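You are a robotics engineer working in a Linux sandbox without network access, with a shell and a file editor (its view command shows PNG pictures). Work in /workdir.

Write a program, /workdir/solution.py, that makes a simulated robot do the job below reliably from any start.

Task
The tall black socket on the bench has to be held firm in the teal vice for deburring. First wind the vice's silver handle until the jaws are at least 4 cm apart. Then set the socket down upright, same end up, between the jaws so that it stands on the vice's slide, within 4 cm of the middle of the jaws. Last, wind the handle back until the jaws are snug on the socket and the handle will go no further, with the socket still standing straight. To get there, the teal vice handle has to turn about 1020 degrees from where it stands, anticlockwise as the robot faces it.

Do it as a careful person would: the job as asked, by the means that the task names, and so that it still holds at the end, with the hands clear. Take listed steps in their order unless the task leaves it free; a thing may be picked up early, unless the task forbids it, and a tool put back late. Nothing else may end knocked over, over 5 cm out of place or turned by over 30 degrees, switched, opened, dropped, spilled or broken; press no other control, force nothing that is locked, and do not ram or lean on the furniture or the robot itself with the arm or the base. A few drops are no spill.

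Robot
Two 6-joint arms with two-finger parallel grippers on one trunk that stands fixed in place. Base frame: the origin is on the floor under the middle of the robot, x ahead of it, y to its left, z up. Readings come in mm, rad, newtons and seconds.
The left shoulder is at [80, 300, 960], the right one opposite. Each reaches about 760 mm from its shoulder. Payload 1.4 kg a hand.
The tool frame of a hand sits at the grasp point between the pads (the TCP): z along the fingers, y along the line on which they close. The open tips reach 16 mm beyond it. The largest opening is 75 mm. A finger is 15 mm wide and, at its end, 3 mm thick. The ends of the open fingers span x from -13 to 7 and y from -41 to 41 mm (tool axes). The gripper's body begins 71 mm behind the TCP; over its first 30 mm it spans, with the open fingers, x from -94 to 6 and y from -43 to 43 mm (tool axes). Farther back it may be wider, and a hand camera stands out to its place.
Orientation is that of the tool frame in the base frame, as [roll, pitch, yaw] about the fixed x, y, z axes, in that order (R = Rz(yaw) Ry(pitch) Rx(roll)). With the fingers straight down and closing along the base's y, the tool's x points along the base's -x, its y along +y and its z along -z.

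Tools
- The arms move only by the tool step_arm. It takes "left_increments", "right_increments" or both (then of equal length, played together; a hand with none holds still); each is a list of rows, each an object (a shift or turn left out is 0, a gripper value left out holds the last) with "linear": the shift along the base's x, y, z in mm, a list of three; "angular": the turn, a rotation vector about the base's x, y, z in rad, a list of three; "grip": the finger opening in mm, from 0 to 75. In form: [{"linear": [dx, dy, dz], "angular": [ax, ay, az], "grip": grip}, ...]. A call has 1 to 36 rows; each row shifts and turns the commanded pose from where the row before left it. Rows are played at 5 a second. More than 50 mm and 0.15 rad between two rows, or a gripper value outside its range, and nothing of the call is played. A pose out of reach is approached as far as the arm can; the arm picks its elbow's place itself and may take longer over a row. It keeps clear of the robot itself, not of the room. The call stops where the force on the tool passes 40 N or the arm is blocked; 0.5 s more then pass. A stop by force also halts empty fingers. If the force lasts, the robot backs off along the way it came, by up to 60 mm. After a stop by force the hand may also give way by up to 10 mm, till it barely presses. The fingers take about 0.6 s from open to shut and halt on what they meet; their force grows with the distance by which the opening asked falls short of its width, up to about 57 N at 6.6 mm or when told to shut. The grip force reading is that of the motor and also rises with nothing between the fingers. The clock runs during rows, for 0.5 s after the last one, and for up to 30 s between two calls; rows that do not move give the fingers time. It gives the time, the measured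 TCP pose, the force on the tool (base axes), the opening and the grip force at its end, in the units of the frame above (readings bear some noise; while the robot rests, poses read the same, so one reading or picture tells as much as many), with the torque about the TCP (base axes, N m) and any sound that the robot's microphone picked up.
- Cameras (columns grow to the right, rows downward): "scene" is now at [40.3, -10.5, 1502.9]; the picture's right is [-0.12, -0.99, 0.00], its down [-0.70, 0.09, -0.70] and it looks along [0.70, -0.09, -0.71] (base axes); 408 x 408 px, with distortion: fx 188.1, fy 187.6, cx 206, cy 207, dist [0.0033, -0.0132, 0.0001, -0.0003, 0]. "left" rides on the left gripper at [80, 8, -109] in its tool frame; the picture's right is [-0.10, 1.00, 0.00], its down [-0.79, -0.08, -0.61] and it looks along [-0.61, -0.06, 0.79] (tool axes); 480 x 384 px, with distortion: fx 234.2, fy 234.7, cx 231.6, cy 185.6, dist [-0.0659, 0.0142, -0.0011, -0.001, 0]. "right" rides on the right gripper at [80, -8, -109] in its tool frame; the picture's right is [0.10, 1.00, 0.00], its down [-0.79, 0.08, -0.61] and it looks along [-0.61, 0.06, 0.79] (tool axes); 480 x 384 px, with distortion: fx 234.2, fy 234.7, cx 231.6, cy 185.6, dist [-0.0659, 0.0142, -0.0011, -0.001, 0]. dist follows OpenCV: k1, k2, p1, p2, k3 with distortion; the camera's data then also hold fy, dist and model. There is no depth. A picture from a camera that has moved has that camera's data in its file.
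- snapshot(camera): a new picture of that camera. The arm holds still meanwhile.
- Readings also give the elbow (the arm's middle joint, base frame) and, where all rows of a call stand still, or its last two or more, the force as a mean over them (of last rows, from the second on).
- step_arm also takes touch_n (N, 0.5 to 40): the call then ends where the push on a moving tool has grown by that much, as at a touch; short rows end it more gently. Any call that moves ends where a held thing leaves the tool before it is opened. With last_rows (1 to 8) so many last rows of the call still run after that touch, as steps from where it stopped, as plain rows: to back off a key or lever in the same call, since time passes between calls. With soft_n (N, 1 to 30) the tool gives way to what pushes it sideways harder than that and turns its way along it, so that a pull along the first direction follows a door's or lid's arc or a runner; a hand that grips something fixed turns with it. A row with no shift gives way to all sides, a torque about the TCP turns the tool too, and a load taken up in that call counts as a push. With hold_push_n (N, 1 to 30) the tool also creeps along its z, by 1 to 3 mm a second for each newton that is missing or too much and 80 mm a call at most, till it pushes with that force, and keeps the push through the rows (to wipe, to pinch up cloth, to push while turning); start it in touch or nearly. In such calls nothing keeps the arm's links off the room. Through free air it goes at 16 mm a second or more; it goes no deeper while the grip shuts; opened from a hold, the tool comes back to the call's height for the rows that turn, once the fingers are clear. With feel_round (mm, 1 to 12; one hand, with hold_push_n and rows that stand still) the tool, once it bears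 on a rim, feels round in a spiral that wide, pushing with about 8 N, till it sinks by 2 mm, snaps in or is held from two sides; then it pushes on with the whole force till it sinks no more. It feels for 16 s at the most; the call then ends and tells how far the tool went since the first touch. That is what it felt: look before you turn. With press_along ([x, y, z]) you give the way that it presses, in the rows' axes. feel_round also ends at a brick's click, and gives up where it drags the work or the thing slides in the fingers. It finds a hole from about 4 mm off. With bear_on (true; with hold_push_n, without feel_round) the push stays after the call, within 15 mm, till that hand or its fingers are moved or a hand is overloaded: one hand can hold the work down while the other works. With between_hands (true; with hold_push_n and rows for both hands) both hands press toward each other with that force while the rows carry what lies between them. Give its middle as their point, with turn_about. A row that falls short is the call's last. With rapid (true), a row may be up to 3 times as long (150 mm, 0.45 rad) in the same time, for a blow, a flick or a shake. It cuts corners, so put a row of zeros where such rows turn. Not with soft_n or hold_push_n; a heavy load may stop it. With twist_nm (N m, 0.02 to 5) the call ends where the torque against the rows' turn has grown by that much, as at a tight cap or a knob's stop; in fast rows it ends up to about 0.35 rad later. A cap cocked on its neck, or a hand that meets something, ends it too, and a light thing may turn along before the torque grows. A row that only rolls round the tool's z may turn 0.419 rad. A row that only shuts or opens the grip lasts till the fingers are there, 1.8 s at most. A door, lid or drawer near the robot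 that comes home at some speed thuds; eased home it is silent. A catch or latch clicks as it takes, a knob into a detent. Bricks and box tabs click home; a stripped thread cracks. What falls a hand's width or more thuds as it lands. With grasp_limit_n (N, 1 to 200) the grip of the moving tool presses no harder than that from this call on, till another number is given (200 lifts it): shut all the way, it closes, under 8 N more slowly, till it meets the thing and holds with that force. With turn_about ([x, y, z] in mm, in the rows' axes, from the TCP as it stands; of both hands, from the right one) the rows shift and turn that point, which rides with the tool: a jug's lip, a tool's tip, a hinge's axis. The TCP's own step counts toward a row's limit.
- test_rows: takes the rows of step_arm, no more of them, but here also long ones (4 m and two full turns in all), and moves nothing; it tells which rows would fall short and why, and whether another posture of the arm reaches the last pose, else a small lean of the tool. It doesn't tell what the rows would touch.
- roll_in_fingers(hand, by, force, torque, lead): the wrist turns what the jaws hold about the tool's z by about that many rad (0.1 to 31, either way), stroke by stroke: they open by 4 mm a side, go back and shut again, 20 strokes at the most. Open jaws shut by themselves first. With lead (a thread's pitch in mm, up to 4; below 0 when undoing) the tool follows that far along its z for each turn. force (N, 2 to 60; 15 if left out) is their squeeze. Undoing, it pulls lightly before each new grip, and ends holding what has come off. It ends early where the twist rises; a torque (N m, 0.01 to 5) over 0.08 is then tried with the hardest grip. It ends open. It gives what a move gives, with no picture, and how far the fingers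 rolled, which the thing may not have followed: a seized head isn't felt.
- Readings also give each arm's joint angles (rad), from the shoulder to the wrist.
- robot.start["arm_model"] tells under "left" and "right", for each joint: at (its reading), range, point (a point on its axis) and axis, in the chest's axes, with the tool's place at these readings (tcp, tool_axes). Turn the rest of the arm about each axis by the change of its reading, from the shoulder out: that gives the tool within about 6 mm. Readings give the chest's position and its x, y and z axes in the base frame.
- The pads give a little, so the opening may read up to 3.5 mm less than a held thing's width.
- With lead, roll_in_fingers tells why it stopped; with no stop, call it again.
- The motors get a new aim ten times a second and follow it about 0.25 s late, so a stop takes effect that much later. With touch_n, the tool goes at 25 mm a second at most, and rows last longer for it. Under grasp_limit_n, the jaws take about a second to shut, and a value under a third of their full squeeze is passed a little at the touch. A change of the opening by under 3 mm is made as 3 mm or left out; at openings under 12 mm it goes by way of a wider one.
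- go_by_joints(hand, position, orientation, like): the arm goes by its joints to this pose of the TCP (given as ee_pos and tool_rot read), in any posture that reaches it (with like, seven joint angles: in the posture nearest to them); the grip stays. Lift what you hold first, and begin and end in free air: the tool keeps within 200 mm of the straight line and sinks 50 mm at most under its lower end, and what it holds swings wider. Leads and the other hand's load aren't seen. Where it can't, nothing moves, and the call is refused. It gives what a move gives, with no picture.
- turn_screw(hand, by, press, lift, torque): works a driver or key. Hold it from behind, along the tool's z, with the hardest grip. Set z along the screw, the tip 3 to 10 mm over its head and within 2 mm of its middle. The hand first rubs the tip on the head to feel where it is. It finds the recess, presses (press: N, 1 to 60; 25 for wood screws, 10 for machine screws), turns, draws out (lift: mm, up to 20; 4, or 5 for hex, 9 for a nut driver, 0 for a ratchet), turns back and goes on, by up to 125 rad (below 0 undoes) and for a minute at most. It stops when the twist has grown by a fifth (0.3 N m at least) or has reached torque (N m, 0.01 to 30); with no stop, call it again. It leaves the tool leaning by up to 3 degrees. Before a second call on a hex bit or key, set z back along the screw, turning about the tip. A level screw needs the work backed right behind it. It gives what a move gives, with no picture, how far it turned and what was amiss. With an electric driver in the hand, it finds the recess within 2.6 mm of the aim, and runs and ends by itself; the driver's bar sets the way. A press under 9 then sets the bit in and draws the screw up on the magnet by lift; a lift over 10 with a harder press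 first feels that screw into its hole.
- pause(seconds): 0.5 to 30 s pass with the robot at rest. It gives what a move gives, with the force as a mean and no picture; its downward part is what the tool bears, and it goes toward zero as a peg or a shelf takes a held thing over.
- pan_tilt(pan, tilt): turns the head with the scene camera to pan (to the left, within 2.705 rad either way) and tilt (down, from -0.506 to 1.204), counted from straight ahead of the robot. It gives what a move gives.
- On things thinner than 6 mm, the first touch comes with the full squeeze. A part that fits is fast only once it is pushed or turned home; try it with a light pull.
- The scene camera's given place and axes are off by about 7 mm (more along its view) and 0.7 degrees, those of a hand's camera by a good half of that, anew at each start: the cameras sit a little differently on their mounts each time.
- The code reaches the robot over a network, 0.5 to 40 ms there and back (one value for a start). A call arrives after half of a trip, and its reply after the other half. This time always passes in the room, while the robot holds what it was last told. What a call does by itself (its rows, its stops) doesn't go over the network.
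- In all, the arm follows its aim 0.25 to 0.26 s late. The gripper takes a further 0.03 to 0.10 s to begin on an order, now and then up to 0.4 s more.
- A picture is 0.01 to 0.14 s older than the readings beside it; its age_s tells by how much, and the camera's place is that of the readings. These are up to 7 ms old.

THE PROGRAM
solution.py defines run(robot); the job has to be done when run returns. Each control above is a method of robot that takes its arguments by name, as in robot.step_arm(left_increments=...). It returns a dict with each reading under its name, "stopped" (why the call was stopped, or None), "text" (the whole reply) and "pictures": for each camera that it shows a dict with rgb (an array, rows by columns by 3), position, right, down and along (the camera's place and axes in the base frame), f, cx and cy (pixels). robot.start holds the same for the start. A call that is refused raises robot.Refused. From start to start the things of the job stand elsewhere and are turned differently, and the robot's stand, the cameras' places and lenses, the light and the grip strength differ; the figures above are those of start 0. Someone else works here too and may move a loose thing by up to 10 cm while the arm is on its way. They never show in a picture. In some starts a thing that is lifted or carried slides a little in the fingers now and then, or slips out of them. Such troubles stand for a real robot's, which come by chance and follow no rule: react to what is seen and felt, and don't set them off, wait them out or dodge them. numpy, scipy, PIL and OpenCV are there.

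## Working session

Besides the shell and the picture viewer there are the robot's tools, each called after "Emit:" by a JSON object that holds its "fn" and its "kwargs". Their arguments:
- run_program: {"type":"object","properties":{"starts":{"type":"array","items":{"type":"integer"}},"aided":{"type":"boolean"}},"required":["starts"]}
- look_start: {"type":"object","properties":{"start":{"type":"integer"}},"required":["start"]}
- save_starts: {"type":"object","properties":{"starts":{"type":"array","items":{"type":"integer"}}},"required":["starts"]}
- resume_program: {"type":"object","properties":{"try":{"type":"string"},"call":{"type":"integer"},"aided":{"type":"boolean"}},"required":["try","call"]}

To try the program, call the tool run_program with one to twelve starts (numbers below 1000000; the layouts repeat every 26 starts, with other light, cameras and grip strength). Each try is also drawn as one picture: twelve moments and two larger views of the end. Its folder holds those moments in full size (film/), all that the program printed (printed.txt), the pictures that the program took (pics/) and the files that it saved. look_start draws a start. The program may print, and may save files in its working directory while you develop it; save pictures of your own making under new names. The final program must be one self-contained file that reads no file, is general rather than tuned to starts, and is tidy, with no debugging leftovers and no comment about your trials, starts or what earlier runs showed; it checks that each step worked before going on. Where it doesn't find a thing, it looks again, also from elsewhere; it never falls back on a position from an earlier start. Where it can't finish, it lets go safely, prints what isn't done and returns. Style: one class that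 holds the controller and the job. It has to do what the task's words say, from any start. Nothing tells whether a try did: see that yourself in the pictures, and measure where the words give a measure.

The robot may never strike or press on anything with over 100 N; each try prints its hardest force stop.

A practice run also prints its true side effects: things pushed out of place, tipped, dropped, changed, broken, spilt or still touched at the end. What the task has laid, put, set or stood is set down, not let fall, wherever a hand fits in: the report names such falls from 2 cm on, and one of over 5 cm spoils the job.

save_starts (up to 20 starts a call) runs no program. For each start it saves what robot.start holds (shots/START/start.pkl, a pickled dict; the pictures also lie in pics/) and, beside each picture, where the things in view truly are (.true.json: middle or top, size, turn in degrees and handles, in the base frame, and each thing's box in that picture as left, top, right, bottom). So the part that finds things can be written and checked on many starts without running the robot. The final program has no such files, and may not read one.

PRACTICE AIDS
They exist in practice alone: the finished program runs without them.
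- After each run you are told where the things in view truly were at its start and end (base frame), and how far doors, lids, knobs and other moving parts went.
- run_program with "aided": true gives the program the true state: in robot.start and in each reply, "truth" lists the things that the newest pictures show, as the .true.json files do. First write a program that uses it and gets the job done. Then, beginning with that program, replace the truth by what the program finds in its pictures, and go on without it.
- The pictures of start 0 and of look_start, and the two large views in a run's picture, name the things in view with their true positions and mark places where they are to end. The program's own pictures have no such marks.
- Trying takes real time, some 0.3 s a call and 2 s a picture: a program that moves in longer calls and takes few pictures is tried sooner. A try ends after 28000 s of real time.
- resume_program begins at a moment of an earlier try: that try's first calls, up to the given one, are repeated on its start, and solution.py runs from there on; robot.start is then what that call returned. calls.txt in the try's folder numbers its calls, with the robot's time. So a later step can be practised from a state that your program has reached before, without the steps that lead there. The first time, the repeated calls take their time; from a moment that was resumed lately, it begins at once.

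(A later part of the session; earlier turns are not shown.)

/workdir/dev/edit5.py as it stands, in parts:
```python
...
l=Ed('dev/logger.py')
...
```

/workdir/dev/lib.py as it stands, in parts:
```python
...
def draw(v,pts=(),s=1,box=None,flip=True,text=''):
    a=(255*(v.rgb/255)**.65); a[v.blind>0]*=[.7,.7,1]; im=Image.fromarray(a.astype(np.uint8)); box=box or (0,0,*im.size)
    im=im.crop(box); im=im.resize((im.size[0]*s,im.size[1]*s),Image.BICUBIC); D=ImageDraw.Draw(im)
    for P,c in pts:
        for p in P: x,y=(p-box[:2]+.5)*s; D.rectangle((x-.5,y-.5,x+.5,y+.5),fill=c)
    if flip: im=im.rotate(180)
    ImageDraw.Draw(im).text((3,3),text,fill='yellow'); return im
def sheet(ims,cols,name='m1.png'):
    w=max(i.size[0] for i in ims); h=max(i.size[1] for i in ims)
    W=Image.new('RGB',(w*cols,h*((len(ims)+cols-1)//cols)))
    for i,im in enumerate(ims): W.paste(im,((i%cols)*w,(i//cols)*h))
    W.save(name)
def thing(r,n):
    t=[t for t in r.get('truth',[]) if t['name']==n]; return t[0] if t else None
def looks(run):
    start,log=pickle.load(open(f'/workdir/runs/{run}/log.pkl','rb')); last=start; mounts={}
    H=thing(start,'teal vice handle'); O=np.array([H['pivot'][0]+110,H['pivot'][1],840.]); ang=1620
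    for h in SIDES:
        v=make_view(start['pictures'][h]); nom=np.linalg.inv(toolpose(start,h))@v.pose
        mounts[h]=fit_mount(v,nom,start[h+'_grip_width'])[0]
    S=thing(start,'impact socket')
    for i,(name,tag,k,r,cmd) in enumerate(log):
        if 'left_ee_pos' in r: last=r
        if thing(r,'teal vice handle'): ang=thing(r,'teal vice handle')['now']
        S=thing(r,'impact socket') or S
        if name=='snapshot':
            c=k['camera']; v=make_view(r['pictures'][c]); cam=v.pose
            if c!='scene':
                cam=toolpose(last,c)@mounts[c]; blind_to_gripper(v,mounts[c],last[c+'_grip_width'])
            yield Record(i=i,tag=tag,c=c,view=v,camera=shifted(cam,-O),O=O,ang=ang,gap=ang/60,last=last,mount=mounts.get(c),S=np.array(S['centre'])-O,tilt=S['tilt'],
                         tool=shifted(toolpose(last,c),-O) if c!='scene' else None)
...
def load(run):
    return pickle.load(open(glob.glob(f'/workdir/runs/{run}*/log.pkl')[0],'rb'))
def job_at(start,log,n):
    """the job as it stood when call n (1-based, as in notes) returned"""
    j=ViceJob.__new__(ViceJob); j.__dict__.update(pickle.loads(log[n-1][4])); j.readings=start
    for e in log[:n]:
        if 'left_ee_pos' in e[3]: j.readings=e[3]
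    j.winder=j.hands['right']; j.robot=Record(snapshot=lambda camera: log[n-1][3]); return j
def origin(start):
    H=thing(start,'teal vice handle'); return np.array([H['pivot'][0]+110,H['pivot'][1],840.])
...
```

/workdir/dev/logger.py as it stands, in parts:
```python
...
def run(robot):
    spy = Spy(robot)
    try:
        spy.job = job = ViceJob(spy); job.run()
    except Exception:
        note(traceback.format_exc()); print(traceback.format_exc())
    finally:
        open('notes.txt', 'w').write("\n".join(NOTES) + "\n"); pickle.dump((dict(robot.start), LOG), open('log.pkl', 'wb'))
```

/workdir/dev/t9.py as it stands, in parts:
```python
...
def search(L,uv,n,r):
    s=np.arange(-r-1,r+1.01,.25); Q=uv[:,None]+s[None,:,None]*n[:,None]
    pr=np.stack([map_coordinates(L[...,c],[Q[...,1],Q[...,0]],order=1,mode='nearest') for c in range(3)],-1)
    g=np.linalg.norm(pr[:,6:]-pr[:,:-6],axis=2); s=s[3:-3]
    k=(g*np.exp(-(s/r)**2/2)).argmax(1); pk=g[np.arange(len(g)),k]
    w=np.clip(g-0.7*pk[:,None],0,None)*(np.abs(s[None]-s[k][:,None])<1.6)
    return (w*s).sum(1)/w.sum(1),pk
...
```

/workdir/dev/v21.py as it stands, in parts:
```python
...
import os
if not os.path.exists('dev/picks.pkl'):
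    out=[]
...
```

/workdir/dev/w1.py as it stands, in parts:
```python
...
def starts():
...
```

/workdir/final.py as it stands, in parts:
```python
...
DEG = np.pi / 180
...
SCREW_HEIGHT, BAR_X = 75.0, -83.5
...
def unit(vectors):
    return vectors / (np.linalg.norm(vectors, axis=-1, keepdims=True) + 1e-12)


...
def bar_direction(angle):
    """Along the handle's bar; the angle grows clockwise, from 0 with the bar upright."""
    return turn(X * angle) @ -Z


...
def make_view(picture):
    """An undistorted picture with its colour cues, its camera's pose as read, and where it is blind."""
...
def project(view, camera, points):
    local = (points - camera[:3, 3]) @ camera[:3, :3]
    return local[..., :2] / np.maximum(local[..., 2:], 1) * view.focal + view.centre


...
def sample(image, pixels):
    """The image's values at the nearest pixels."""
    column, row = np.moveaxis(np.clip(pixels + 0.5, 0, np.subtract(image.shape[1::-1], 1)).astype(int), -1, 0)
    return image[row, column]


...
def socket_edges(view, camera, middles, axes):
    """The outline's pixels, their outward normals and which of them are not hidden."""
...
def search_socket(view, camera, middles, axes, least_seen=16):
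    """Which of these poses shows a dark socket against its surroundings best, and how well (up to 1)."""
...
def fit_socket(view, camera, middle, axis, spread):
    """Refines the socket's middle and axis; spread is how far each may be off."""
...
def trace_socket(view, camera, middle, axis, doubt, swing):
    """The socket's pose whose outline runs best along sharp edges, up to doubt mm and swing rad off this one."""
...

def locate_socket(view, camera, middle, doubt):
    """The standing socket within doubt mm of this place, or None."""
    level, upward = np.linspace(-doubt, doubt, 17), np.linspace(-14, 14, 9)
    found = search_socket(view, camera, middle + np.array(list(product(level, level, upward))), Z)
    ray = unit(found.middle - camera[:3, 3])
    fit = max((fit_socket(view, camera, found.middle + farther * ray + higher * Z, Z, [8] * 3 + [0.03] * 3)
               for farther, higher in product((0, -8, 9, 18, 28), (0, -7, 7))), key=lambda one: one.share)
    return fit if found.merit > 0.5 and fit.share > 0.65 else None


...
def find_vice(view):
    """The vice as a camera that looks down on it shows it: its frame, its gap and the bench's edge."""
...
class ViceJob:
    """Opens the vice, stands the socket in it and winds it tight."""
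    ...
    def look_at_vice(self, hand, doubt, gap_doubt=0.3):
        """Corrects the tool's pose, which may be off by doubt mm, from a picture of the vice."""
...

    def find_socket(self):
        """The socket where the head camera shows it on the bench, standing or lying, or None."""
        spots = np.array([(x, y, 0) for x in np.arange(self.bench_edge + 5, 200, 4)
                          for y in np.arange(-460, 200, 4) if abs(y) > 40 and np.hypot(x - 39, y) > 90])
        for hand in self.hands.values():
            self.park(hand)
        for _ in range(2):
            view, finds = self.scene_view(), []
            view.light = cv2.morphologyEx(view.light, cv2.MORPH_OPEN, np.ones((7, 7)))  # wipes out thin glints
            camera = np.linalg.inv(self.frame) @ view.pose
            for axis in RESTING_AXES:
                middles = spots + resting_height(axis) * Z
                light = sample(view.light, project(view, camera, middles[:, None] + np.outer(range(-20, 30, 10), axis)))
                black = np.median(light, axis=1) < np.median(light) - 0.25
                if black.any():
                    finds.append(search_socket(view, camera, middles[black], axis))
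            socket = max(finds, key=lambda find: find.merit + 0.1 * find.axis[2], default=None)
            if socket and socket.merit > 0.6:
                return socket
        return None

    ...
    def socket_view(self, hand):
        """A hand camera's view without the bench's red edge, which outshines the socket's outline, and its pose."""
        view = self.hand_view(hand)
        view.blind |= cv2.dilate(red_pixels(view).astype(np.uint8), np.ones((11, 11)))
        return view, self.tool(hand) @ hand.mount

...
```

View /workdir/m1.png

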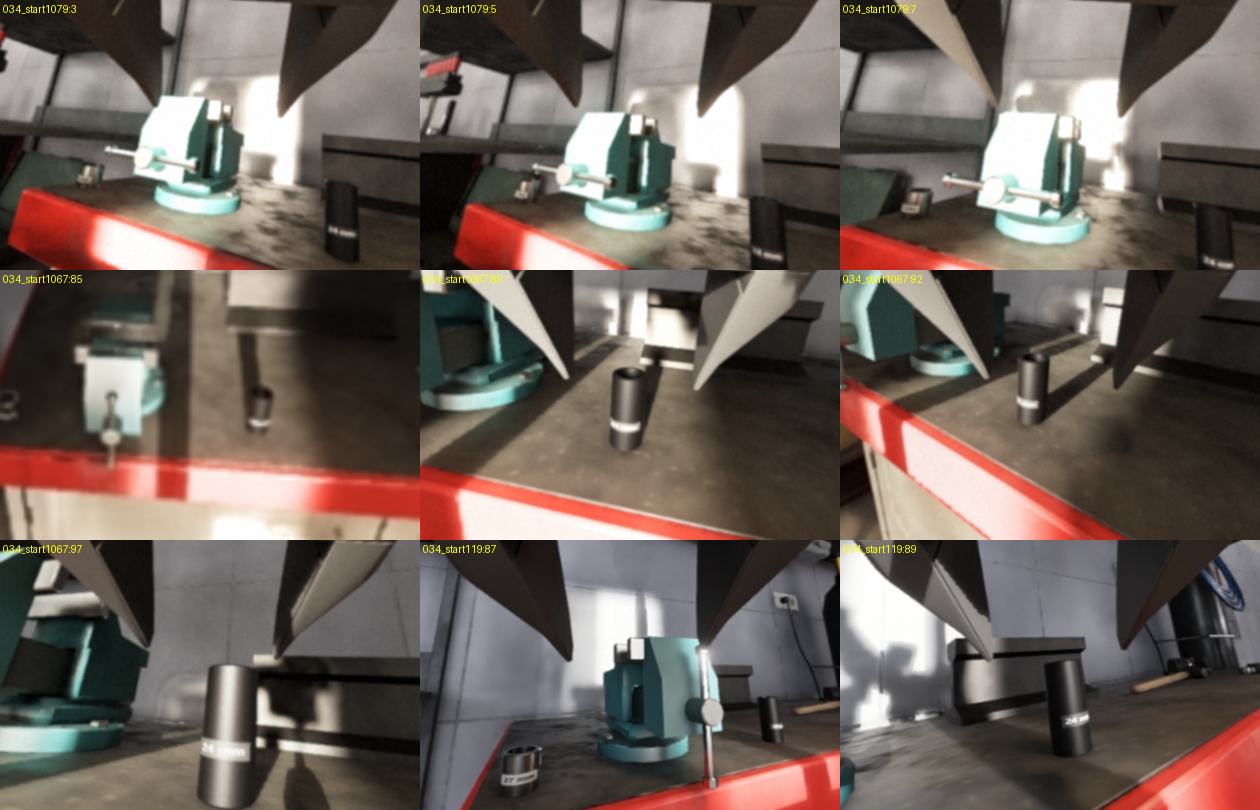

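```bash
cd /workdir && cat > dev/w8.py <<'E'
exec(open('dev/lib.py').read())
# bar: best merit against the best of the angles far from it
def merits(view,camera,gap,angles):
    spots = np.r_[np.arange(-60, -17, 3), np.arange(18, 61, 3)][:, None]
    along = np.array([bar_direction(angle) for angle in angles])[:, None]
    points = (BAR_X - gap) * X + SCREW_HEIGHT * Z + spots * along
    aside = unit(np.cross(along, points - camera[:3, 3]))
    pixels = project(view, camera, points + np.array([-7.5, -2.5, 0, 2.5, 7.5])[:, None, None, None] * aside)
    colours = np.log(sample(view.rgb, pixels) + 12)
    contrast = np.minimum(*(np.linalg.norm(colours[1:4] - colours[side], axis=-1).mean(0) for side in (0, 4)))
    seen = sample(view.blind, pixels).max(0) == 0
    return (np.minimum(contrast, 0.6) / 0.6 * seen).sum(1) / np.maximum(seen.sum(1), 12)
R=[]
for p in sorted(glob.glob('runs/034*/log.pkl')+glob.glob('runs/023*/log.pkl')):
    run=p.split('/')[1]; start,log=load(run); c=0
    for n,(name,tag,k,r,st) in enumerate(log,1):
        if name=='snapshot' and 'overview' in tag and c<6:
            c+=1; j=job_at(start,log,n); h=j.hands[k['camera']]; f=j.look_at_vice(h,12 if h.located else 25,3.0)
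            if not f: print(run,n,'nofit'); continue
            A=np.arange(-90,90,2)*DEG; m=merits(f.view,f.camera,f.gap,A); b=m.argmax(); far=np.abs(np.sin(A-A[b]))>np.sin(20*DEG)
            H=thing(r,'teal vice handle'); err=((A[b]/DEG+H['now']-90+90)%180-90) if H else np.nan
            R.append((m[b],m[far].max(),np.median(m),err,run,n))
R.sort()
for r in R[:12]: print(np.round(r[:4],2),r[4:])
M=np.array([r[:4] for r in R]); print(len(M),'runner-up',np.percentile(M[:,1],[0,50,90,100]),'margin',np.percentile(M[:,0]-M[:,1],[0,5,50]),'err',np.nanmax(np.abs(M[:,3])))
E
cat > dev/w9.py <<'E'
exec(open('dev/lib.py').read())
for run,n,mid in (('034_start119',89,(-32.3,-220,37.5)),('034_start119',107,(-32.3,-220,37.5)),('034_start1067',97,(-33,-220,37.5))):
    start,log=load(run); j=job_at(start,log,n); h=j.hands[log[n-1][2]['camera']]; view,camera=j.socket_view(h); middle=np.array(mid); doubt=32
    level, upward = np.linspace(-doubt, doubt, 17), np.linspace(-14, 14, 9)
    found = search_socket(view, camera, middle + np.array(list(product(level, level, upward))), Z)
    ray = unit(found.middle - camera[:3, 3])
    fit = max((fit_socket(view, camera, found.middle + farther * ray + higher * Z, Z, [8] * 3 + [0.03] * 3) for farther, higher in product((0, -8, 9, 18, 28), (0, -7, 7))), key=lambda one: one.share)
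    t=trace_socket(view,camera,middle,Z,32,0.001); f2=fit_socket(view,camera,t.middle,Z,[8]*3+[0.03]*3)
    print(run,n,found.middle,round(found.merit,2),fit.middle,round(fit.share,2),'trace',t.middle,round(t.merit,2),f2.middle,round(f2.share,2))
E
export OMP_NUM_THREADS=1 OPENBLAS_NUM_THREADS=1; python3 dev/w9.py; python3 dev/w8.py
```

```text
034_start119 89 [ -28.3 -208.    23.5] 0.49 [ -20.29 -214.97   20.26] 0.47 trace [ -29.93 -233.49   46.17] 0.93 [ -32.92 -231.11   46.29] 0.84
034_start119 107 [ -64.3 -188.    27. ] 0.48 [ -74.19 -183.99   25.18] 0.52 trace [ -27.27 -237.55   48.54] 0.9 [ -30.22 -235.38   48.44] 0.78
034_start1067 97 [ -57. -252.   34.] 0.8 [ -71.15 -250.81   32.44] 0.68 trace [ -30.01 -219.21   40.74] 0.88 [ -30.99 -219.46   41.26] 0.69
[ 0.7   0.54  0.38 -3.3 ] ('034_start119', 103)
[0.71 0.42 0.29 0.  ] ('034_start1079', 7)
[ 0.71  0.55  0.35 -2.9 ] ('023_start56', 133)
[ 0.72  0.51  0.22 -2.  ] ('034_start1079', 3)
[0.75 0.57 0.26 0.  ] ('034_start1079', 5)
[0.75 0.55 0.35 1.1 ] ('023_start56', 87)
[0.78 0.61 0.29 0.  ] ('034_start1034', 3)
[0.78 0.57 0.37 1.1 ] ('023_start56', 89)
[ 0.79  0.56  0.42 -3.3 ] ('034_start119', 87)
[ 0.79  0.59  0.35 -0.9 ] ('023_start56', 83)
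[0.8  0.43 0.27 2.  ] ('023_start53', 3)
[ 0.82  0.57  0.36 -4.9 ] ('023_start56', 135)
101 runner-up [0.42 0.57 0.63 0.68] margin [0.16 0.2  0.33] err 5.699999999999818
```

```bash
cd /workdir && cat > dev/w10.py <<'E'
exec(open('dev/lib.py').read())
import re
def vec(s): return np.array([float(x) for x in re.search(r'\[([^\]]*)\]',s).group(1).split()])
D=[]
for p in sorted(glob.glob('runs/02[0-4]*/log.pkl')+glob.glob('runs/03*/log.pkl')):
    run=p.split('/')[1]; start,log=load(run); prior=None; k=0; picks=0
    for line in open(p.replace('log.pkl','notes.txt')):
        w=line.split()
        if len(w)<3: continue
        if w[1] in('find_socket','examine') and 'None' not in line: prior=np.r_[vec(line)[:2],37.5]; k=0; picks+=1
        if w[1]=='locate_socket':
            n=int(w[0]); S=thing(log[n-1][3],'impact socket')
            if k<3 and not run.startswith('020') and not(run.startswith('024') and picks==1) and (picks<5):
                j=job_at(start,log,n); h=j.hands[log[n-1][2]['camera']]; view,camera=j.socket_view(h)
                true=np.array(S['centre'])-origin(start) if S else None
                if k==0 and true is not None and np.linalg.norm(prior-true)>20: prior=true
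                D.append(Record(run=run,n=n,k=k,pic=log[n-1][3]['pictures'][h.side],blind=np.packbits(view.blind>0),camera=camera,prior=prior,doubt=(32,14,10)[k],true=true))
            if 'None' not in line: prior=vec(line)
            k+=1
pickle.dump(D,open('dev/picks.pkl','wb')); print(len(D))
E
python3 dev/w10.py; cat > dev/w11.py <<'E'
exec(open('dev/lib.py').read())
from multiprocessing import Pool
cv2.setNumThreads(1)
D=pickle.load(open('dev/picks.pkl','rb'))
def view_of(d):
    v=make_view(d.pic); v.blind=np.unpackbits(d.blind).reshape(v.blind.shape); return v
def one(d):
    view,camera,middle,doubt=view_of(d),d.camera,d.prior,d.doubt
    level, upward = np.linspace(-doubt, doubt, 17), np.linspace(-14, 14, 9)
    found = search_socket(view, camera, middle + np.array(list(product(level, level, upward))), Z)
    def refine(m):
        ray = unit(m - camera[:3, 3])
        return max((fit_socket(view, camera, m + farther * ray + higher * Z, Z, [8] * 3 + [0.03] * 3) for farther, higher in product((0, -8, 9, 18, 28), (0, -7, 7))), key=lambda one: one.share)
    a=refine(found.middle)
    t=trace_socket(view,camera,middle,Z,doubt,0.001); b=fit_socket(view,camera,t.middle,Z,[8]*3+[0.03]*3)
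    return found.merit,a.middle,a.share,t.merit,t.middle,b.middle,b.share
if __name__=='__main__':
    R=Pool(2).map(one,D); pickle.dump(R,open('/tmp/w11.pkl','wb'))
    for i,(d,r) in enumerate(zip(D,R)):
        if np.linalg.norm(r[1]-r[5])>2.5 or r[6]<0.72 or r[2]<0.72: print(i,d.run,d.n,d.k,f'dark m{r[0]:.2f} s{r[2]:.2f}',(r[1]-d.true).round(0),f'| trace m{r[3]:.2f} s{r[6]:.2f}',(r[5]-d.true).round(0))
    print(np.percentile([r[3] for r in R],[0,5,50]),np.percentile([r[6] for r in R],[0,5,50]),np.percentile([r[2] for r in R],[0,5,50]))
E
export OMP_NUM_THREADS=1 OPENBLAS_NUM_THREADS=1; time python3 dev/w11.py
```

```text
Traceback (most recent call last):
  File "/workdir/dev/w10.py", line 14, in <module>
    j=job_at(start,log,n); h=j.hands[log[n-1][2]['camera']]; view,camera=j.socket_view(h)
                                     ~~~~~~~~~~~^^^^^^^^^^
KeyError: 'camera'
multiprocessing.pool.RemoteTraceback: 
"""
Traceback (most recent call last):
  File "/workdir/dev/w11.py", line 8, in one
    view,camera,middle,doubt=view_of(d),d.camera,d.prior,d.doubt
                             ~~~~~~~^^^
  File "/workdir/dev/w11.py", line 6, in view_of
    v=make_view(d.pic); v.blind=np.unpackbits(d.blind).reshape(v.blind.shape); return v
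                ^^^^^
AttributeError: 'tuple' object has no attribute 'pic'
"""

The above exception was the direct cause of the following exception:

Traceback (most recent call last):
  File "/workdir/dev/w11.py", line 18, in <module>
    R=Pool(2).map(one,D); pickle.dump(R,open('/tmp/w11.pkl','wb'))
AttributeError: 'tuple' object has no attribute 'pic'

real	0m3.224s
user	0m0.859s
sys	0m1.803s
```

```bash
cd /workdir && sed -i "s/if k<3 and not run.startswith('020')/if k<3 and log[n-1][0]=='snapshot' and not run.startswith('020')/; s#dev/picks.pkl#dev/picks2.pkl#" dev/w10.py && sed -i "s#dev/picks.pkl#dev/picks2.pkl#" dev/w11.py && export OMP_NUM_THREADS=1 OPENBLAS_NUM_THREADS=1 && python3 dev/w10.py && time python3 dev/w11.py 2>&1 | tail -50
```

```text
Traceback (most recent call last):
  File "/workdir/dev/w10.py", line 12, in <module>
    n=int(w[0]); S=thing(log[n-1][3],'impact socket')
                         ~~~^^^^^
IndexError: list index out of range
```

```bash
cd /workdir && python3 - <<'E'
exec(open('dev/lib.py').read())
for p in sorted(glob.glob('runs/02[0-4]*/log.pkl')+glob.glob('runs/03*/log.pkl')):
    run=p.split('/')[1]; m=glob.glob(f'/workdir/runs/{run}*/log.pkl')
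    if run not in m[0].split('/'): print(run,'loads',m[0])
E
sed -i "s#return pickle.load(open(glob.glob(f'/workdir/runs/{run}\*/log.pkl')\[0\],'rb'))#return pickle.load(open(f'/workdir/runs/{run}/log.pkl','rb'))#" dev/lib.py; grep -A1 "^def load" dev/lib.py; export OMP_NUM_THREADS=1 OPENBLAS_NUM_THREADS=1 && python3 dev/w10.py && time python3 dev/w11.py 2>&1 | tail -50
```

```text
021_start2 loads /workdir/runs/021_start27/log.pkl
022_start1 loads /workdir/runs/022_start17/log.pkl
023_start3 loads /workdir/runs/023_start39/log.pkl
024_start2 loads /workdir/runs/024_start23/log.pkl
def load(run):
    return pickle.load(open(f'/workdir/runs/{run}/log.pkl','rb'))
166
6 021_start11 9 0 dark m0.80 s0.84 [ 1. -0.  1.] | trace m0.92 s0.81 [-5.  4.  4.]
9 021_start12 9 0 dark m0.75 s0.66 [-7.  6.  7.] | trace m0.85 s0.81 [ 4. -1.  5.]
113 023_start56 93 1 dark m0.90 s1.00 [-4. -1.  3.] | trace m0.96 s0.53 [-9. -2. -1.]
148 034_start1067 97 0 dark m0.82 s0.65 [-32. -29.  -2.] | trace m0.85 s0.69 [2. 1. 4.]
164 034_start119 89 0 dark m0.49 s0.47 [ 13.   5. -17.] | trace m0.93 s0.84 [  0. -11.   9.]
165 034_start119 107 0 dark m0.44 s0.53 [-3.  8. 19.] | trace m0.88 s0.78 [  3. -15.  11.]
[0.85 0.89 0.97] [0.53 0.81 0.94] [0.47 0.85 0.97]
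real	1m16.293s
user	2m17.047s
sys	0m1.568s
```

Emit:
{"fn": "save_starts", "kwargs": {"starts": [1120,1121,1122,1123,1124,1125,1126,1127,1128,1129,1130,1131,1132,1133,1134,1135,1136,1137,1138,1139]}}

```text
shots/1120: start.pkl, pics/000_scene.true.json, pics/000_right.true.json, pics/000_left.true.json
shots/1121: start.pkl, pics/000_scene.true.json, pics/000_right.true.json, pics/000_left.true.json
shots/1122: start.pkl, pics/000_scene.true.json, pics/000_right.true.json, pics/000_left.true.json
shots/1123: start.pkl, pics/000_scene.true.json, pics/000_right.true.json, pics/000_left.true.json
shots/1124: start.pkl, pics/000_scene.true.json, pics/000_right.true.json, pics/000_left.true.json
shots/1125: start.pkl, pics/000_scene.true.json, pics/000_right.true.json, pics/000_left.true.json
shots/1126: start.pkl, pics/000_scene.true.json, pics/000_right.true.json, pics/000_left.true.json
shots/1127: start.pkl, pics/000_scene.true.json, pics/000_right.true.json, pics/000_left.true.json
shots/1128: start.pkl, pics/000_scene.true.json, pics/000_right.true.json, pics/000_left.true.json
shots/1129: start.pkl, pics/000_scene.true.json, pics/000_right.true.json, pics/000_left.true.json
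shots/1130: start.pkl, pics/000_scene.true.json, pics/000_right.true.json, pics/000_left.true.json
shots/1131: start.pkl, pics/000_scene.true.json, pics/000_right.true.json, pics/000_left.true.json
shots/1132: start.pkl, pics/000_scene.true.json, pics/000_right.true.json, pics/000_left.true.json
shots/1133: start.pkl, pics/000_scene.true.json, pics/000_right.true.json, pics/000_left.true.json
shots/1134: start.pkl, pics/000_scene.true.json, pics/000_right.true.json, pics/000_left.true.json
shots/1135: start.pkl, pics/000_scene.true.json, pics/000_right.true.json, pics/000_left.true.json
shots/1136: start.pkl, pics/000_scene.true.json, pics/000_right.true.json, pics/000_left.true.json
shots/1137: start.pkl, pics/000_scene.true.json, pics/000_right.true.json, pics/000_left.true.json
shots/1138: start.pkl, pics/000_scene.true.json, pics/000_right.true.json, pics/000_left.true.json
shots/1139: start.pkl, pics/000_scene.true.json, pics/000_right.true.json, pics/000_left.true.json
```

Emit:
{"fn": "save_starts", "kwargs": {"starts": [1140,1141,1142,1143,1144,1145,1146,1147,1148,1149,1150,1151,1152,1153,1154,1155,1156,1157,1158,1159]}}

```text
shots/1140: start.pkl, pics/000_scene.true.json, pics/000_right.true.json, pics/000_left.true.json
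shots/1141: start.pkl, pics/000_scene.true.json, pics/000_right.true.json, pics/000_left.true.json
shots/1142: start.pkl, pics/000_scene.true.json, pics/000_right.true.json, pics/000_left.true.json
shots/1143: start.pkl, pics/000_scene.true.json, pics/000_right.true.json, pics/000_left.true.json
shots/1144: start.pkl, pics/000_scene.true.json, pics/000_right.true.json, pics/000_left.true.json
shots/1145: start.pkl, pics/000_scene.true.json, pics/000_right.true.json, pics/000_left.true.json
shots/1146: start.pkl, pics/000_scene.true.json, pics/000_right.true.json, pics/000_left.true.json
shots/1147: start.pkl, pics/000_scene.true.json, pics/000_right.true.json, pics/000_left.true.json
shots/1148: start.pkl, pics/000_scene.true.json, pics/000_right.true.json, pics/000_left.true.json
shots/1149: start.pkl, pics/000_scene.true.json, pics/000_right.true.json, pics/000_left.true.json
shots/1150: start.pkl, pics/000_scene.true.json, pics/000_right.true.json, pics/000_left.true.json
shots/1151: start.pkl, pics/000_scene.true.json, pics/000_right.true.json, pics/000_left.true.json
shots/1152: start.pkl, pics/000_scene.true.json, pics/000_right.true.json, pics/000_left.true.json
shots/1153: start.pkl, pics/000_scene.true.json, pics/000_right.true.json, pics/000_left.true.json
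shots/1154: start.pkl, pics/000_scene.true.json, pics/000_right.true.json, pics/000_left.true.json
shots/1155: start.pkl, pics/000_scene.true.json, pics/000_right.true.json, pics/000_left.true.json
shots/1156: start.pkl, pics/000_scene.true.json, pics/000_right.true.json, pics/000_left.true.json
shots/1157: start.pkl, pics/000_scene.true.json, pics/000_right.true.json, pics/000_left.true.json
shots/1158: start.pkl, pics/000_scene.true.json, pics/000_right.true.json, pics/000_left.true.json
shots/1159: start.pkl, pics/000_scene.true.json, pics/000_right.true.json, pics/000_left.true.json
```

Emit:
{"fn": "save_starts", "kwargs": {"starts": [1160,1161,1162,1163,1164,1165,1166,1167,1168,1169,1170,1171,1172,1173,1174,1175,1176,1177,1178,1179]}}

```text
shots/1160: start.pkl, pics/000_scene.true.json, pics/000_right.true.json, pics/000_left.true.json
shots/1161: start.pkl, pics/000_scene.true.json, pics/000_right.true.json, pics/000_left.true.json
shots/1162: start.pkl, pics/000_scene.true.json, pics/000_right.true.json, pics/000_left.true.json
shots/1163: start.pkl, pics/000_scene.true.json, pics/000_right.true.json, pics/000_left.true.json
shots/1164: start.pkl, pics/000_scene.true.json, pics/000_right.true.json, pics/000_left.true.json
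shots/1165: start.pkl, pics/000_scene.true.json, pics/000_right.true.json, pics/000_left.true.json
shots/1166: start.pkl, pics/000_scene.true.json, pics/000_right.true.json, pics/000_left.true.json
shots/1167: start.pkl, pics/000_scene.true.json, pics/000_right.true.json, pics/000_left.true.json
shots/1168: start.pkl, pics/000_scene.true.json, pics/000_right.true.json, pics/000_left.true.json
shots/1169: start.pkl, pics/000_scene.true.json, pics/000_right.true.json, pics/000_left.true.json
shots/1170: start.pkl, pics/000_scene.true.json, pics/000_right.true.json, pics/000_left.true.json
shots/1171: start.pkl, pics/000_scene.true.json, pics/000_right.true.json, pics/000_left.true.json
shots/1172: start.pkl, pics/000_scene.true.json, pics/000_right.true.json, pics/000_left.true.json
shots/1173: start.pkl, pics/000_scene.true.json, pics/000_right.true.json, pics/000_left.true.json
shots/1174: start.pkl, pics/000_scene.true.json, pics/000_right.true.json, pics/000_left.true.json
shots/1175: start.pkl, pics/000_scene.true.json, pics/000_right.true.json, pics/000_left.true.json
shots/1176: start.pkl, pics/000_scene.true.json, pics/000_right.true.json, pics/000_left.true.json
shots/1177: start.pkl, pics/000_scene.true.json, pics/000_right.true.json, pics/000_left.true.json
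shots/1178: start.pkl, pics/000_scene.true.json, pics/000_right.true.json, pics/000_left.true.json
shots/1179: start.pkl, pics/000_scene.true.json, pics/000_right.true.json, pics/000_left.true.json
```

Emit:
{"fn": "save_starts", "kwargs": {"starts": [1180,1181,1182,1183,1184,1185,1186,1187,1188,1189,1190,1191,1192,1193,1194,1195,1196,1197,1198,1199]}}

```text
shots/1180: start.pkl, pics/000_scene.true.json, pics/000_right.true.json, pics/000_left.true.json
shots/1181: start.pkl, pics/000_scene.true.json, pics/000_right.true.json, pics/000_left.true.json
shots/1182: start.pkl, pics/000_scene.true.json, pics/000_right.true.json, pics/000_left.true.json
shots/1183: start.pkl, pics/000_scene.true.json, pics/000_right.true.json, pics/000_left.true.json
shots/1184: start.pkl, pics/000_scene.true.json, pics/000_right.true.json, pics/000_left.true.json
shots/1185: start.pkl, pics/000_scene.true.json, pics/000_right.true.json, pics/000_left.true.json
shots/1186: start.pkl, pics/000_scene.true.json, pics/000_right.true.json, pics/000_left.true.json
shots/1187: start.pkl, pics/000_scene.true.json, pics/000_right.true.json, pics/000_left.true.json
shots/1188: start.pkl, pics/000_scene.true.json, pics/000_right.true.json, pics/000_left.true.json
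shots/1189: start.pkl, pics/000_scene.true.json, pics/000_right.true.json, pics/000_left.true.json
shots/1190: start.pkl, pics/000_scene.true.json, pics/000_right.true.json, pics/000_left.true.json
shots/1191: start.pkl, pics/000_scene.true.json, pics/000_right.true.json, pics/000_left.true.json
shots/1192: start.pkl, pics/000_scene.true.json, pics/000_right.true.json, pics/000_left.true.json
shots/1193: start.pkl, pics/000_scene.true.json, pics/000_right.true.json, pics/000_left.true.json
shots/1194: start.pkl, pics/000_scene.true.json, pics/000_right.true.json, pics/000_left.true.json
shots/1195: start.pkl, pics/000_scene.true.json, pics/000_right.true.json, pics/000_left.true.json
shots/1196: start.pkl, pics/000_scene.true.json, pics/000_right.true.json, pics/000_left.true.json
shots/1197: start.pkl, pics/000_scene.true.json, pics/000_right.true.json, pics/000_left.true.json
shots/1198: start.pkl, pics/000_scene.true.json, pics/000_right.true.json, pics/000_left.true.json
shots/1199: start.pkl, pics/000_scene.true.json, pics/000_right.true.json, pics/000_left.true.json
```

Emit:
{"fn": "save_starts", "kwargs": {"starts": [1200,1201,1202,1203,1204,1205,1206,1207,1208,1209,1210,1211,1212,1213,1214,1215,1216,1217,1218,1219]}}

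```text
shots/1200: start.pkl, pics/000_scene.true.json, pics/000_right.true.json, pics/000_left.true.json
shots/1201: start.pkl, pics/000_scene.true.json, pics/000_right.true.json, pics/000_left.true.json
shots/1202: start.pkl, pics/000_scene.true.json, pics/000_right.true.json, pics/000_left.true.json
shots/1203: start.pkl, pics/000_scene.true.json, pics/000_right.true.json, pics/000_left.true.json
shots/1204: start.pkl, pics/000_scene.true.json, pics/000_right.true.json, pics/000_left.true.json
shots/1205: start.pkl, pics/000_scene.true.json, pics/000_right.true.json, pics/000_left.true.json
shots/1206: start.pkl, pics/000_scene.true.json, pics/000_right.true.json, pics/000_left.true.json
shots/1207: start.pkl, pics/000_scene.true.json, pics/000_right.true.json, pics/000_left.true.json
shots/1208: start.pkl, pics/000_scene.true.json, pics/000_right.true.json, pics/000_left.true.json
shots/1209: start.pkl, pics/000_scene.true.json, pics/000_right.true.json, pics/000_left.true.json
shots/1210: start.pkl, pics/000_scene.true.json, pics/000_right.true.json, pics/000_left.true.json
shots/1211: start.pkl, pics/000_scene.true.json, pics/000_right.true.json, pics/000_left.true.json
shots/1212: start.pkl, pics/000_scene.true.json, pics/000_right.true.json, pics/000_left.true.json
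shots/1213: start.pkl, pics/000_scene.true.json, pics/000_right.true.json, pics/000_left.true.json
shots/1214: start.pkl, pics/000_scene.true.json, pics/000_right.true.json, pics/000_left.true.json
shots/1215: start.pkl, pics/000_scene.true.json, pics/000_right.true.json, pics/000_left.true.json
shots/1216: start.pkl, pics/000_scene.true.json, pics/000_right.true.json, pics/000_left.true.json
shots/1217: start.pkl, pics/000_scene.true.json, pics/000_right.true.json, pics/000_left.true.json
shots/1218: start.pkl, pics/000_scene.true.json, pics/000_right.true.json, pics/000_left.true.json
shots/1219: start.pkl, pics/000_scene.true.json, pics/000_right.true.json, pics/000_left.true.json
```

Emit:
{"fn": "save_starts", "kwargs": {"starts": [1220,1221,1222,1223,1224,1225,1226,1227,1228,1229,1230,1231,1232,1233,1234,1235,1236,1237,1238,1239]}}

```text
shots/1220: start.pkl, pics/000_scene.true.json, pics/000_right.true.json, pics/000_left.true.json
shots/1221: start.pkl, pics/000_scene.true.json, pics/000_right.true.json, pics/000_left.true.json
shots/1222: start.pkl, pics/000_scene.true.json, pics/000_right.true.json, pics/000_left.true.json
shots/1223: start.pkl, pics/000_scene.true.json, pics/000_right.true.json, pics/000_left.true.json
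shots/1224: start.pkl, pics/000_scene.true.json, pics/000_right.true.json, pics/000_left.true.json
shots/1225: start.pkl, pics/000_scene.true.json, pics/000_right.true.json, pics/000_left.true.json
shots/1226: start.pkl, pics/000_scene.true.json, pics/000_right.true.json, pics/000_left.true.json
shots/1227: start.pkl, pics/000_scene.true.json, pics/000_right.true.json, pics/000_left.true.json
shots/1228: start.pkl, pics/000_scene.true.json, pics/000_right.true.json, pics/000_left.true.json
shots/1229: start.pkl, pics/000_scene.true.json, pics/000_right.true.json, pics/000_left.true.json
shots/1230: start.pkl, pics/000_scene.true.json, pics/000_right.true.json, pics/000_left.true.json
shots/1231: start.pkl, pics/000_scene.true.json, pics/000_right.true.json, pics/000_left.true.json
shots/1232: start.pkl, pics/000_scene.true.json, pics/000_right.true.json, pics/000_left.true.json
shots/1233: start.pkl, pics/000_scene.true.json, pics/000_right.true.json, pics/000_left.true.json
shots/1234: start.pkl, pics/000_scene.true.json, pics/000_right.true.json, pics/000_left.true.json
shots/1235: start.pkl, pics/000_scene.true.json, pics/000_right.true.json, pics/000_left.true.json
shots/1236: start.pkl, pics/000_scene.true.json, pics/000_right.true.json, pics/000_left.true.json
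shots/1237: start.pkl, pics/000_scene.true.json, pics/000_right.true.json, pics/000_left.true.json
shots/1238: start.pkl, pics/000_scene.true.json, pics/000_right.true.json, pics/000_left.true.json
shots/1239: start.pkl, pics/000_scene.true.json, pics/000_right.true.json, pics/000_left.true.json
```

Emit:
{"fn": "save_starts", "kwargs": {"starts": [1240,1241,1242,1243,1244,1245,1246,1247,1248,1249,1250,1251,1252,1253,1254,1255,1256,1257,1258,1259]}}

```text
shots/1240: start.pkl, pics/000_scene.true.json, pics/000_right.true.json, pics/000_left.true.json
shots/1241: start.pkl, pics/000_scene.true.json, pics/000_right.true.json, pics/000_left.true.json
shots/1242: start.pkl, pics/000_scene.true.json, pics/000_right.true.json, pics/000_left.true.json
shots/1243: start.pkl, pics/000_scene.true.json, pics/000_right.true.json, pics/000_left.true.json
shots/1244: start.pkl, pics/000_scene.true.json, pics/000_right.true.json, pics/000_left.true.json
shots/1245: start.pkl, pics/000_scene.true.json, pics/000_right.true.json, pics/000_left.true.json
shots/1246: start.pkl, pics/000_scene.true.json, pics/000_right.true.json, pics/000_left.true.json
shots/1247: start.pkl, pics/000_scene.true.json, pics/000_right.true.json, pics/000_left.true.json
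shots/1248: start.pkl, pics/000_scene.true.json, pics/000_right.true.json, pics/000_left.true.json
shots/1249: start.pkl, pics/000_scene.true.json, pics/000_right.true.json, pics/000_left.true.json
shots/1250: start.pkl, pics/000_scene.true.json, pics/000_right.true.json, pics/000_left.true.json
shots/1251: start.pkl, pics/000_scene.true.json, pics/000_right.true.json, pics/000_left.true.json
shots/1252: start.pkl, pics/000_scene.true.json, pics/000_right.true.json, pics/000_left.true.json
shots/1253: start.pkl, pics/000_scene.true.json, pics/000_right.true.json, pics/000_left.true.json
shots/1254: start.pkl, pics/000_scene.true.json, pics/000_right.true.json, pics/000_left.true.json
shots/1255: start.pkl, pics/000_scene.true.json, pics/000_right.true.json, pics/000_left.true.json
shots/1256: start.pkl, pics/000_scene.true.json, pics/000_right.true.json, pics/000_left.true.json
shots/1257: start.pkl, pics/000_scene.true.json, pics/000_right.true.json, pics/000_left.true.json
shots/1258: start.pkl, pics/000_scene.true.json, pics/000_right.true.json, pics/000_left.true.json
shots/1259: start.pkl, pics/000_scene.true.json, pics/000_right.true.json, pics/000_left.true.json
```

Emit:
{"fn": "save_starts", "kwargs": {"starts": [1260,1261,1262,1263,1264,1265,1266,1267,1268,1269,1270,1271,1272,1273,1274,1275,1276,1277,1278,1279]}}

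```text
shots/1260: start.pkl, pics/000_scene.true.json, pics/000_right.true.json, pics/000_left.true.json
shots/1261: start.pkl, pics/000_scene.true.json, pics/000_right.true.json, pics/000_left.true.json
shots/1262: start.pkl, pics/000_scene.true.json, pics/000_right.true.json, pics/000_left.true.json
shots/1263: start.pkl, pics/000_scene.true.json, pics/000_right.true.json, pics/000_left.true.json
shots/1264: start.pkl, pics/000_scene.true.json, pics/000_right.true.json, pics/000_left.true.json
shots/1265: start.pkl, pics/000_scene.true.json, pics/000_right.true.json, pics/000_left.true.json
shots/1266: start.pkl, pics/000_scene.true.json, pics/000_right.true.json, pics/000_left.true.json
shots/1267: start.pkl, pics/000_scene.true.json, pics/000_right.true.json, pics/000_left.true.json
shots/1268: start.pkl, pics/000_scene.true.json, pics/000_right.true.json, pics/000_left.true.json
shots/1269: start.pkl, pics/000_scene.true.json, pics/000_right.true.json, pics/000_left.true.json
shots/1270: start.pkl, pics/000_scene.true.json, pics/000_right.true.json, pics/000_left.true.json
shots/1271: start.pkl, pics/000_scene.true.json, pics/000_right.true.json, pics/000_left.true.json
shots/1272: start.pkl, pics/000_scene.true.json, pics/000_right.true.json, pics/000_left.true.json
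shots/1273: start.pkl, pics/000_scene.true.json, pics/000_right.true.json, pics/000_left.true.json
shots/1274: start.pkl, pics/000_scene.true.json, pics/000_right.true.json, pics/000_left.true.json
shots/1275: start.pkl, pics/000_scene.true.json, pics/000_right.true.json, pics/000_left.true.json
shots/1276: start.pkl, pics/000_scene.true.json, pics/000_right.true.json, pics/000_left.true.json
shots/1277: start.pkl, pics/000_scene.true.json, pics/000_right.true.json, pics/000_left.true.json
shots/1278: start.pkl, pics/000_scene.true.json, pics/000_right.true.json, pics/000_left.true.json
shots/1279: start.pkl, pics/000_scene.true.json, pics/000_right.true.json, pics/000_left.true.json
```

```bash
cd /workdir && cat > dev/w12.py <<'E'
exec(open('dev/w1.py').read().split("if __name__")[0])
from multiprocessing import Pool
cv2.setNumThreads(1)
fv=fit_vice; last=[]
def fit_vice(*a,**k): r=fv(*a,**k); last.append(r.share); return r
def one(a):
    n,s=a; last.clear(); v=make_view(s['pictures']['scene']); f=find_vice(v); O=origin(s)
    b=sample(v.rgb,project(v,v.pose,O+np.array([(-75,0,135),(-60,-185,0),(-60,-255,0),(-70,-220,0)]))).mean(1)
    return Record(n=n,share=max(last,default=0),found=f,O=O,pic=s['pictures']['scene'],face=b[0],bench=b[1:].max(),hidden=not thing(s,'impact socket'))
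if __name__=='__main__':
    R=Pool(2).map(one,list(starts())); pickle.dump(R,open('dev/scenes.pkl','wb'))
    print(len(R),'not found',[(r.n,round(r.share,2)) for r in R if not r.found]); G=[r for r in R if r.found]
    print('low',[(r.n,round(float(r.share),2)) for r in sorted(G,key=lambda r:r.share)[:6]],'max err',np.abs([r.found.frame[:3,3]-r.O for r in G]).max(0),'edge',np.percentile([r.found.bench_edge for r in G],[0,100]),'yaw',np.abs([np.degrees(r.found.frame[1,0]) for r in G]).max())
    print('face',[(r.n,int(r.face)) for r in sorted(R,key=lambda r:-r.face)[:12]]); print('bench',[(r.n,int(r.bench)) for r in sorted(R,key=lambda r:-r.bench)[:14]])
E
export OMP_NUM_THREADS=1 OPENBLAS_NUM_THREADS=1; time python3 dev/w12.py
```

```text
345 not found []
low [('1211', 0.66), ('1176', 0.69), ('1277', 0.69), ('1062', 0.69), ('1222', 0.69), ('1153', 0.69)] max err [25.24 22.1  24.27] edge [-112.49 -100.43] yaw 1.7345525796415853
face [('1079', 251), ('1079', 251), ('1067', 227), ('1067', 227), ('119', 188), ('1136', 180), ('1063', 164), ('1069', 160), ('1068', 159), ('1240', 157), ('1008', 156), ('1277', 155)]
bench [('1067', 117), ('1067', 117), ('1104', 77), ('1104', 77), ('119', 70), ('6', 67), ('37', 66), ('1', 66), ('1073', 65), ('1132', 64), ('1068', 63), ('1047', 63), ('1207', 63), ('1003', 63)]
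real	2m9.225s
user	3m31.427s
sys	0m13.163s
```

```bash
cd /workdir && cat > dev/w13.py <<'E'
exec(open('dev/lib.py').read())
import os
from multiprocessing import Pool
cv2.setNumThreads(1)
def cases():
    C=[]; seen=set()
    for r in pickle.load(open('dev/scenes.pkl','rb')):
        if r.n in seen or r.hidden: continue
        seen.add(r.n)
        if r.bench>55 or r.face>160 or int(r.n)%8==0: C.append(Record(name=r.n,pic=r.pic,frame=r.found.frame,edge=r.found.bench_edge,true=np.array([-33,-220,37.5]),tilt=0,arms=True))
    for p in sorted(glob.glob('runs/02[1-3]*/log.pkl')+glob.glob('runs/03*/log.pkl')):
        run=p.split('/')[1]; start,log=load(run); had=[]
        for n,(name,tag,k,r,st) in enumerate(log,1):
            if name=='snapshot' and 'find_socket' in tag and thing(r,'impact socket'):
                S=thing(r,'impact socket'); t=np.array(S['centre'])-origin(start)
                if t[2]<0 or any(np.linalg.norm(t-h)<3 for h in had): continue
                had.append(t); s=pickle.loads(st)
                C.append(Record(name=f'{run}:{n}',pic=r['pictures']['scene'],frame=s['frame'],edge=s['bench_edge'],true=t,tilt=S['tilt'],arms=False))
    return C
def one(c):
    j=ViceJob.__new__(ViceJob); j.hands={}; j.frame=c.frame; j.bench_edge=c.edge
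    def sv():
        v=make_view(c.pic)
        if c.arms:   # the arms are not parked in start pictures: hide all but the bench near the socket
            m=np.ones_like(v.blind); P=project(v,np.linalg.inv(c.frame)@v.pose,np.array(list(product((-120,200),(-300,-100),(0,80))),float))
            cv2.fillConvexPoly(m,cv2.convexHull(P.round().astype(np.int32)),0); v.blind|=m
        return v
    j.scene_view=sv; return j.find_socket()
if __name__=='__main__':
    if not os.path.exists('dev/finds.pkl') or 'new' in sys.argv: pickle.dump(cases(),open('dev/finds.pkl','wb'))
    C=pickle.load(open('dev/finds.pkl','rb')); R=Pool(2).map(one,C); bad=0; M=[]
    for c,r in zip(C,R):
        ok=r is not None and np.linalg.norm((r.middle-c.true)[:2])<20 and (r.axis[2]>0.7)==(c.tilt<45 or c.tilt>135); bad+=not ok
        if ok: M.append(r.merit)
        if not ok or r.merit<0.72: print('ok ' if ok else 'BAD',c.name,c.true.round(),c.tilt,r and (r.middle.round(),r.axis.round(1),round(float(r.merit),2)))
    print(len(C),'bad',bad,np.percentile(M,[0,5,50]))
E
export OMP_NUM_THREADS=1 OPENBLAS_NUM_THREADS=1; time python3 dev/w13.py new
```

```text
BAD 1067 [ -33. -220.   38.] 0 (array([ 196., -328.,   17.]), array([1. , 0.3, 0. ]), 0.79)
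BAD 021_start0:24 [ -84. -206.   17.] 91 (array([-105., -204.,   38.]), array([0., 0., 1.]), 0.91)
BAD 034_start1067:85 [ -33. -220.   37.] 0 (array([  32., -224.,   17.]), array([1., 0., 0.]), 0.67)
195 bad 3 [0.89 0.94 0.99]
real	0m21.009s
user	0m34.379s
sys	0m1.251s
```

```bash
cd /workdir && cat > dev/w14.py <<'E'
exec(open('dev/lib.py').read())
C={c.name:c for c in pickle.load(open('dev/finds.pkl','rb'))}; ims=[]
for name in ('034_start1067:85','1067'):
    c=C[name]; v=make_view(c.pic); cam=np.linalg.inv(c.frame)@v.pose
    spots=np.array([(x,y,37.5) for x in np.arange(c.edge+5,200,4) for y in np.arange(-300,-100,4)])
    near=spots[np.linalg.norm(spots-c.true,axis=1)<14]
    raw=v.light.copy()
    for k in (1,7,9,11):
        v.light=cv2.morphologyEx(raw,cv2.MORPH_OPEN,np.ones((k,k)))
        a=search_socket(v,cam,near,Z); b=search_socket(v,cam,spots,Z); l=search_socket(v,cam,spots*(1,1,17.4/37.5),X)
        light=sample(v.light,project(v,cam,spots[:,None]+np.outer(range(-20,30,10),Z))); t=sample(v.light,project(v,cam,a.middle+np.outer(range(-20,30,10),Z)))
        print(name,k,'true',a.middle.round(),round(a.merit,2),'best',b.middle.round(),round(b.merit,2),'lying',l.middle.round(),round(l.merit,2),'dark',round(float(np.median(t)-np.median(light)),2))
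        if k in(1,7):
            p=project(v,cam,c.true).astype(int); w=Record(rgb=np.dstack([np.exp(v.light)-8]*3).clip(0,255),blind=v.blind)
            ims.append(draw(w,[(socket_edges(v,cam,a.middle,Z)[0],'red')],6,(p[0]-25,p[1]-35,p[0]+25,p[1]+15),flip=False))
    v.light=raw; t=trace_socket(v,cam,np.array([32,-224,37.5]),Z,110,0.001); print('trace',t.middle,t.merit)
sheet(ims,4)
E
python3 dev/w14.py
```

```text
034_start1067:85 1 true [ -32. -220.   38.] 0.77 best [ 112. -220.   38.] 0.78 lying [ 124. -224.   17.] 0.93 dark -0.07
034_start1067:85 7 true [ -32. -220.   38.] 0.97 best [ -32. -220.   38.] 0.97 lying [ 124. -224.   17.] 0.92 dark -0.35
034_start1067:85 9 true [ -32. -220.   38.] 0.93 best [ -32. -220.   38.] 0.93 lying [ 124. -224.   17.] 0.91 dark -0.22
034_start1067:85 11 true [ -32. -220.   38.] 0.85 best [ -32. -220.   38.] 0.85 lying [ 136. -220.   17.] 0.87 dark -0.14
trace [ -24.5  -223.4    34.14] 0.7442951798439026
1067 1 true [ -32. -220.   38.] 0.77 best [ 112. -220.   38.] 0.79 lying [ 124. -224.   17.] 0.93 dark -0.08
1067 7 true [ -32. -220.   38.] 0.97 best [ -32. -220.   38.] 0.97 lying [ 124. -224.   17.] 0.93 dark -0.34
1067 9 true [ -32. -220.   38.] 0.93 best [ -32. -220.   38.] 0.93 lying [ 124. -224.   17.] 0.91 dark -0.22
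1067 11 true [ -32. -220.   38.] 0.85 best [ -32. -220.   38.] 0.85 lying [ 136. -220.   17.] 0.87 dark -0.14
trace [ -35.77 -221.15   38.43] 0.8612873554229736
```

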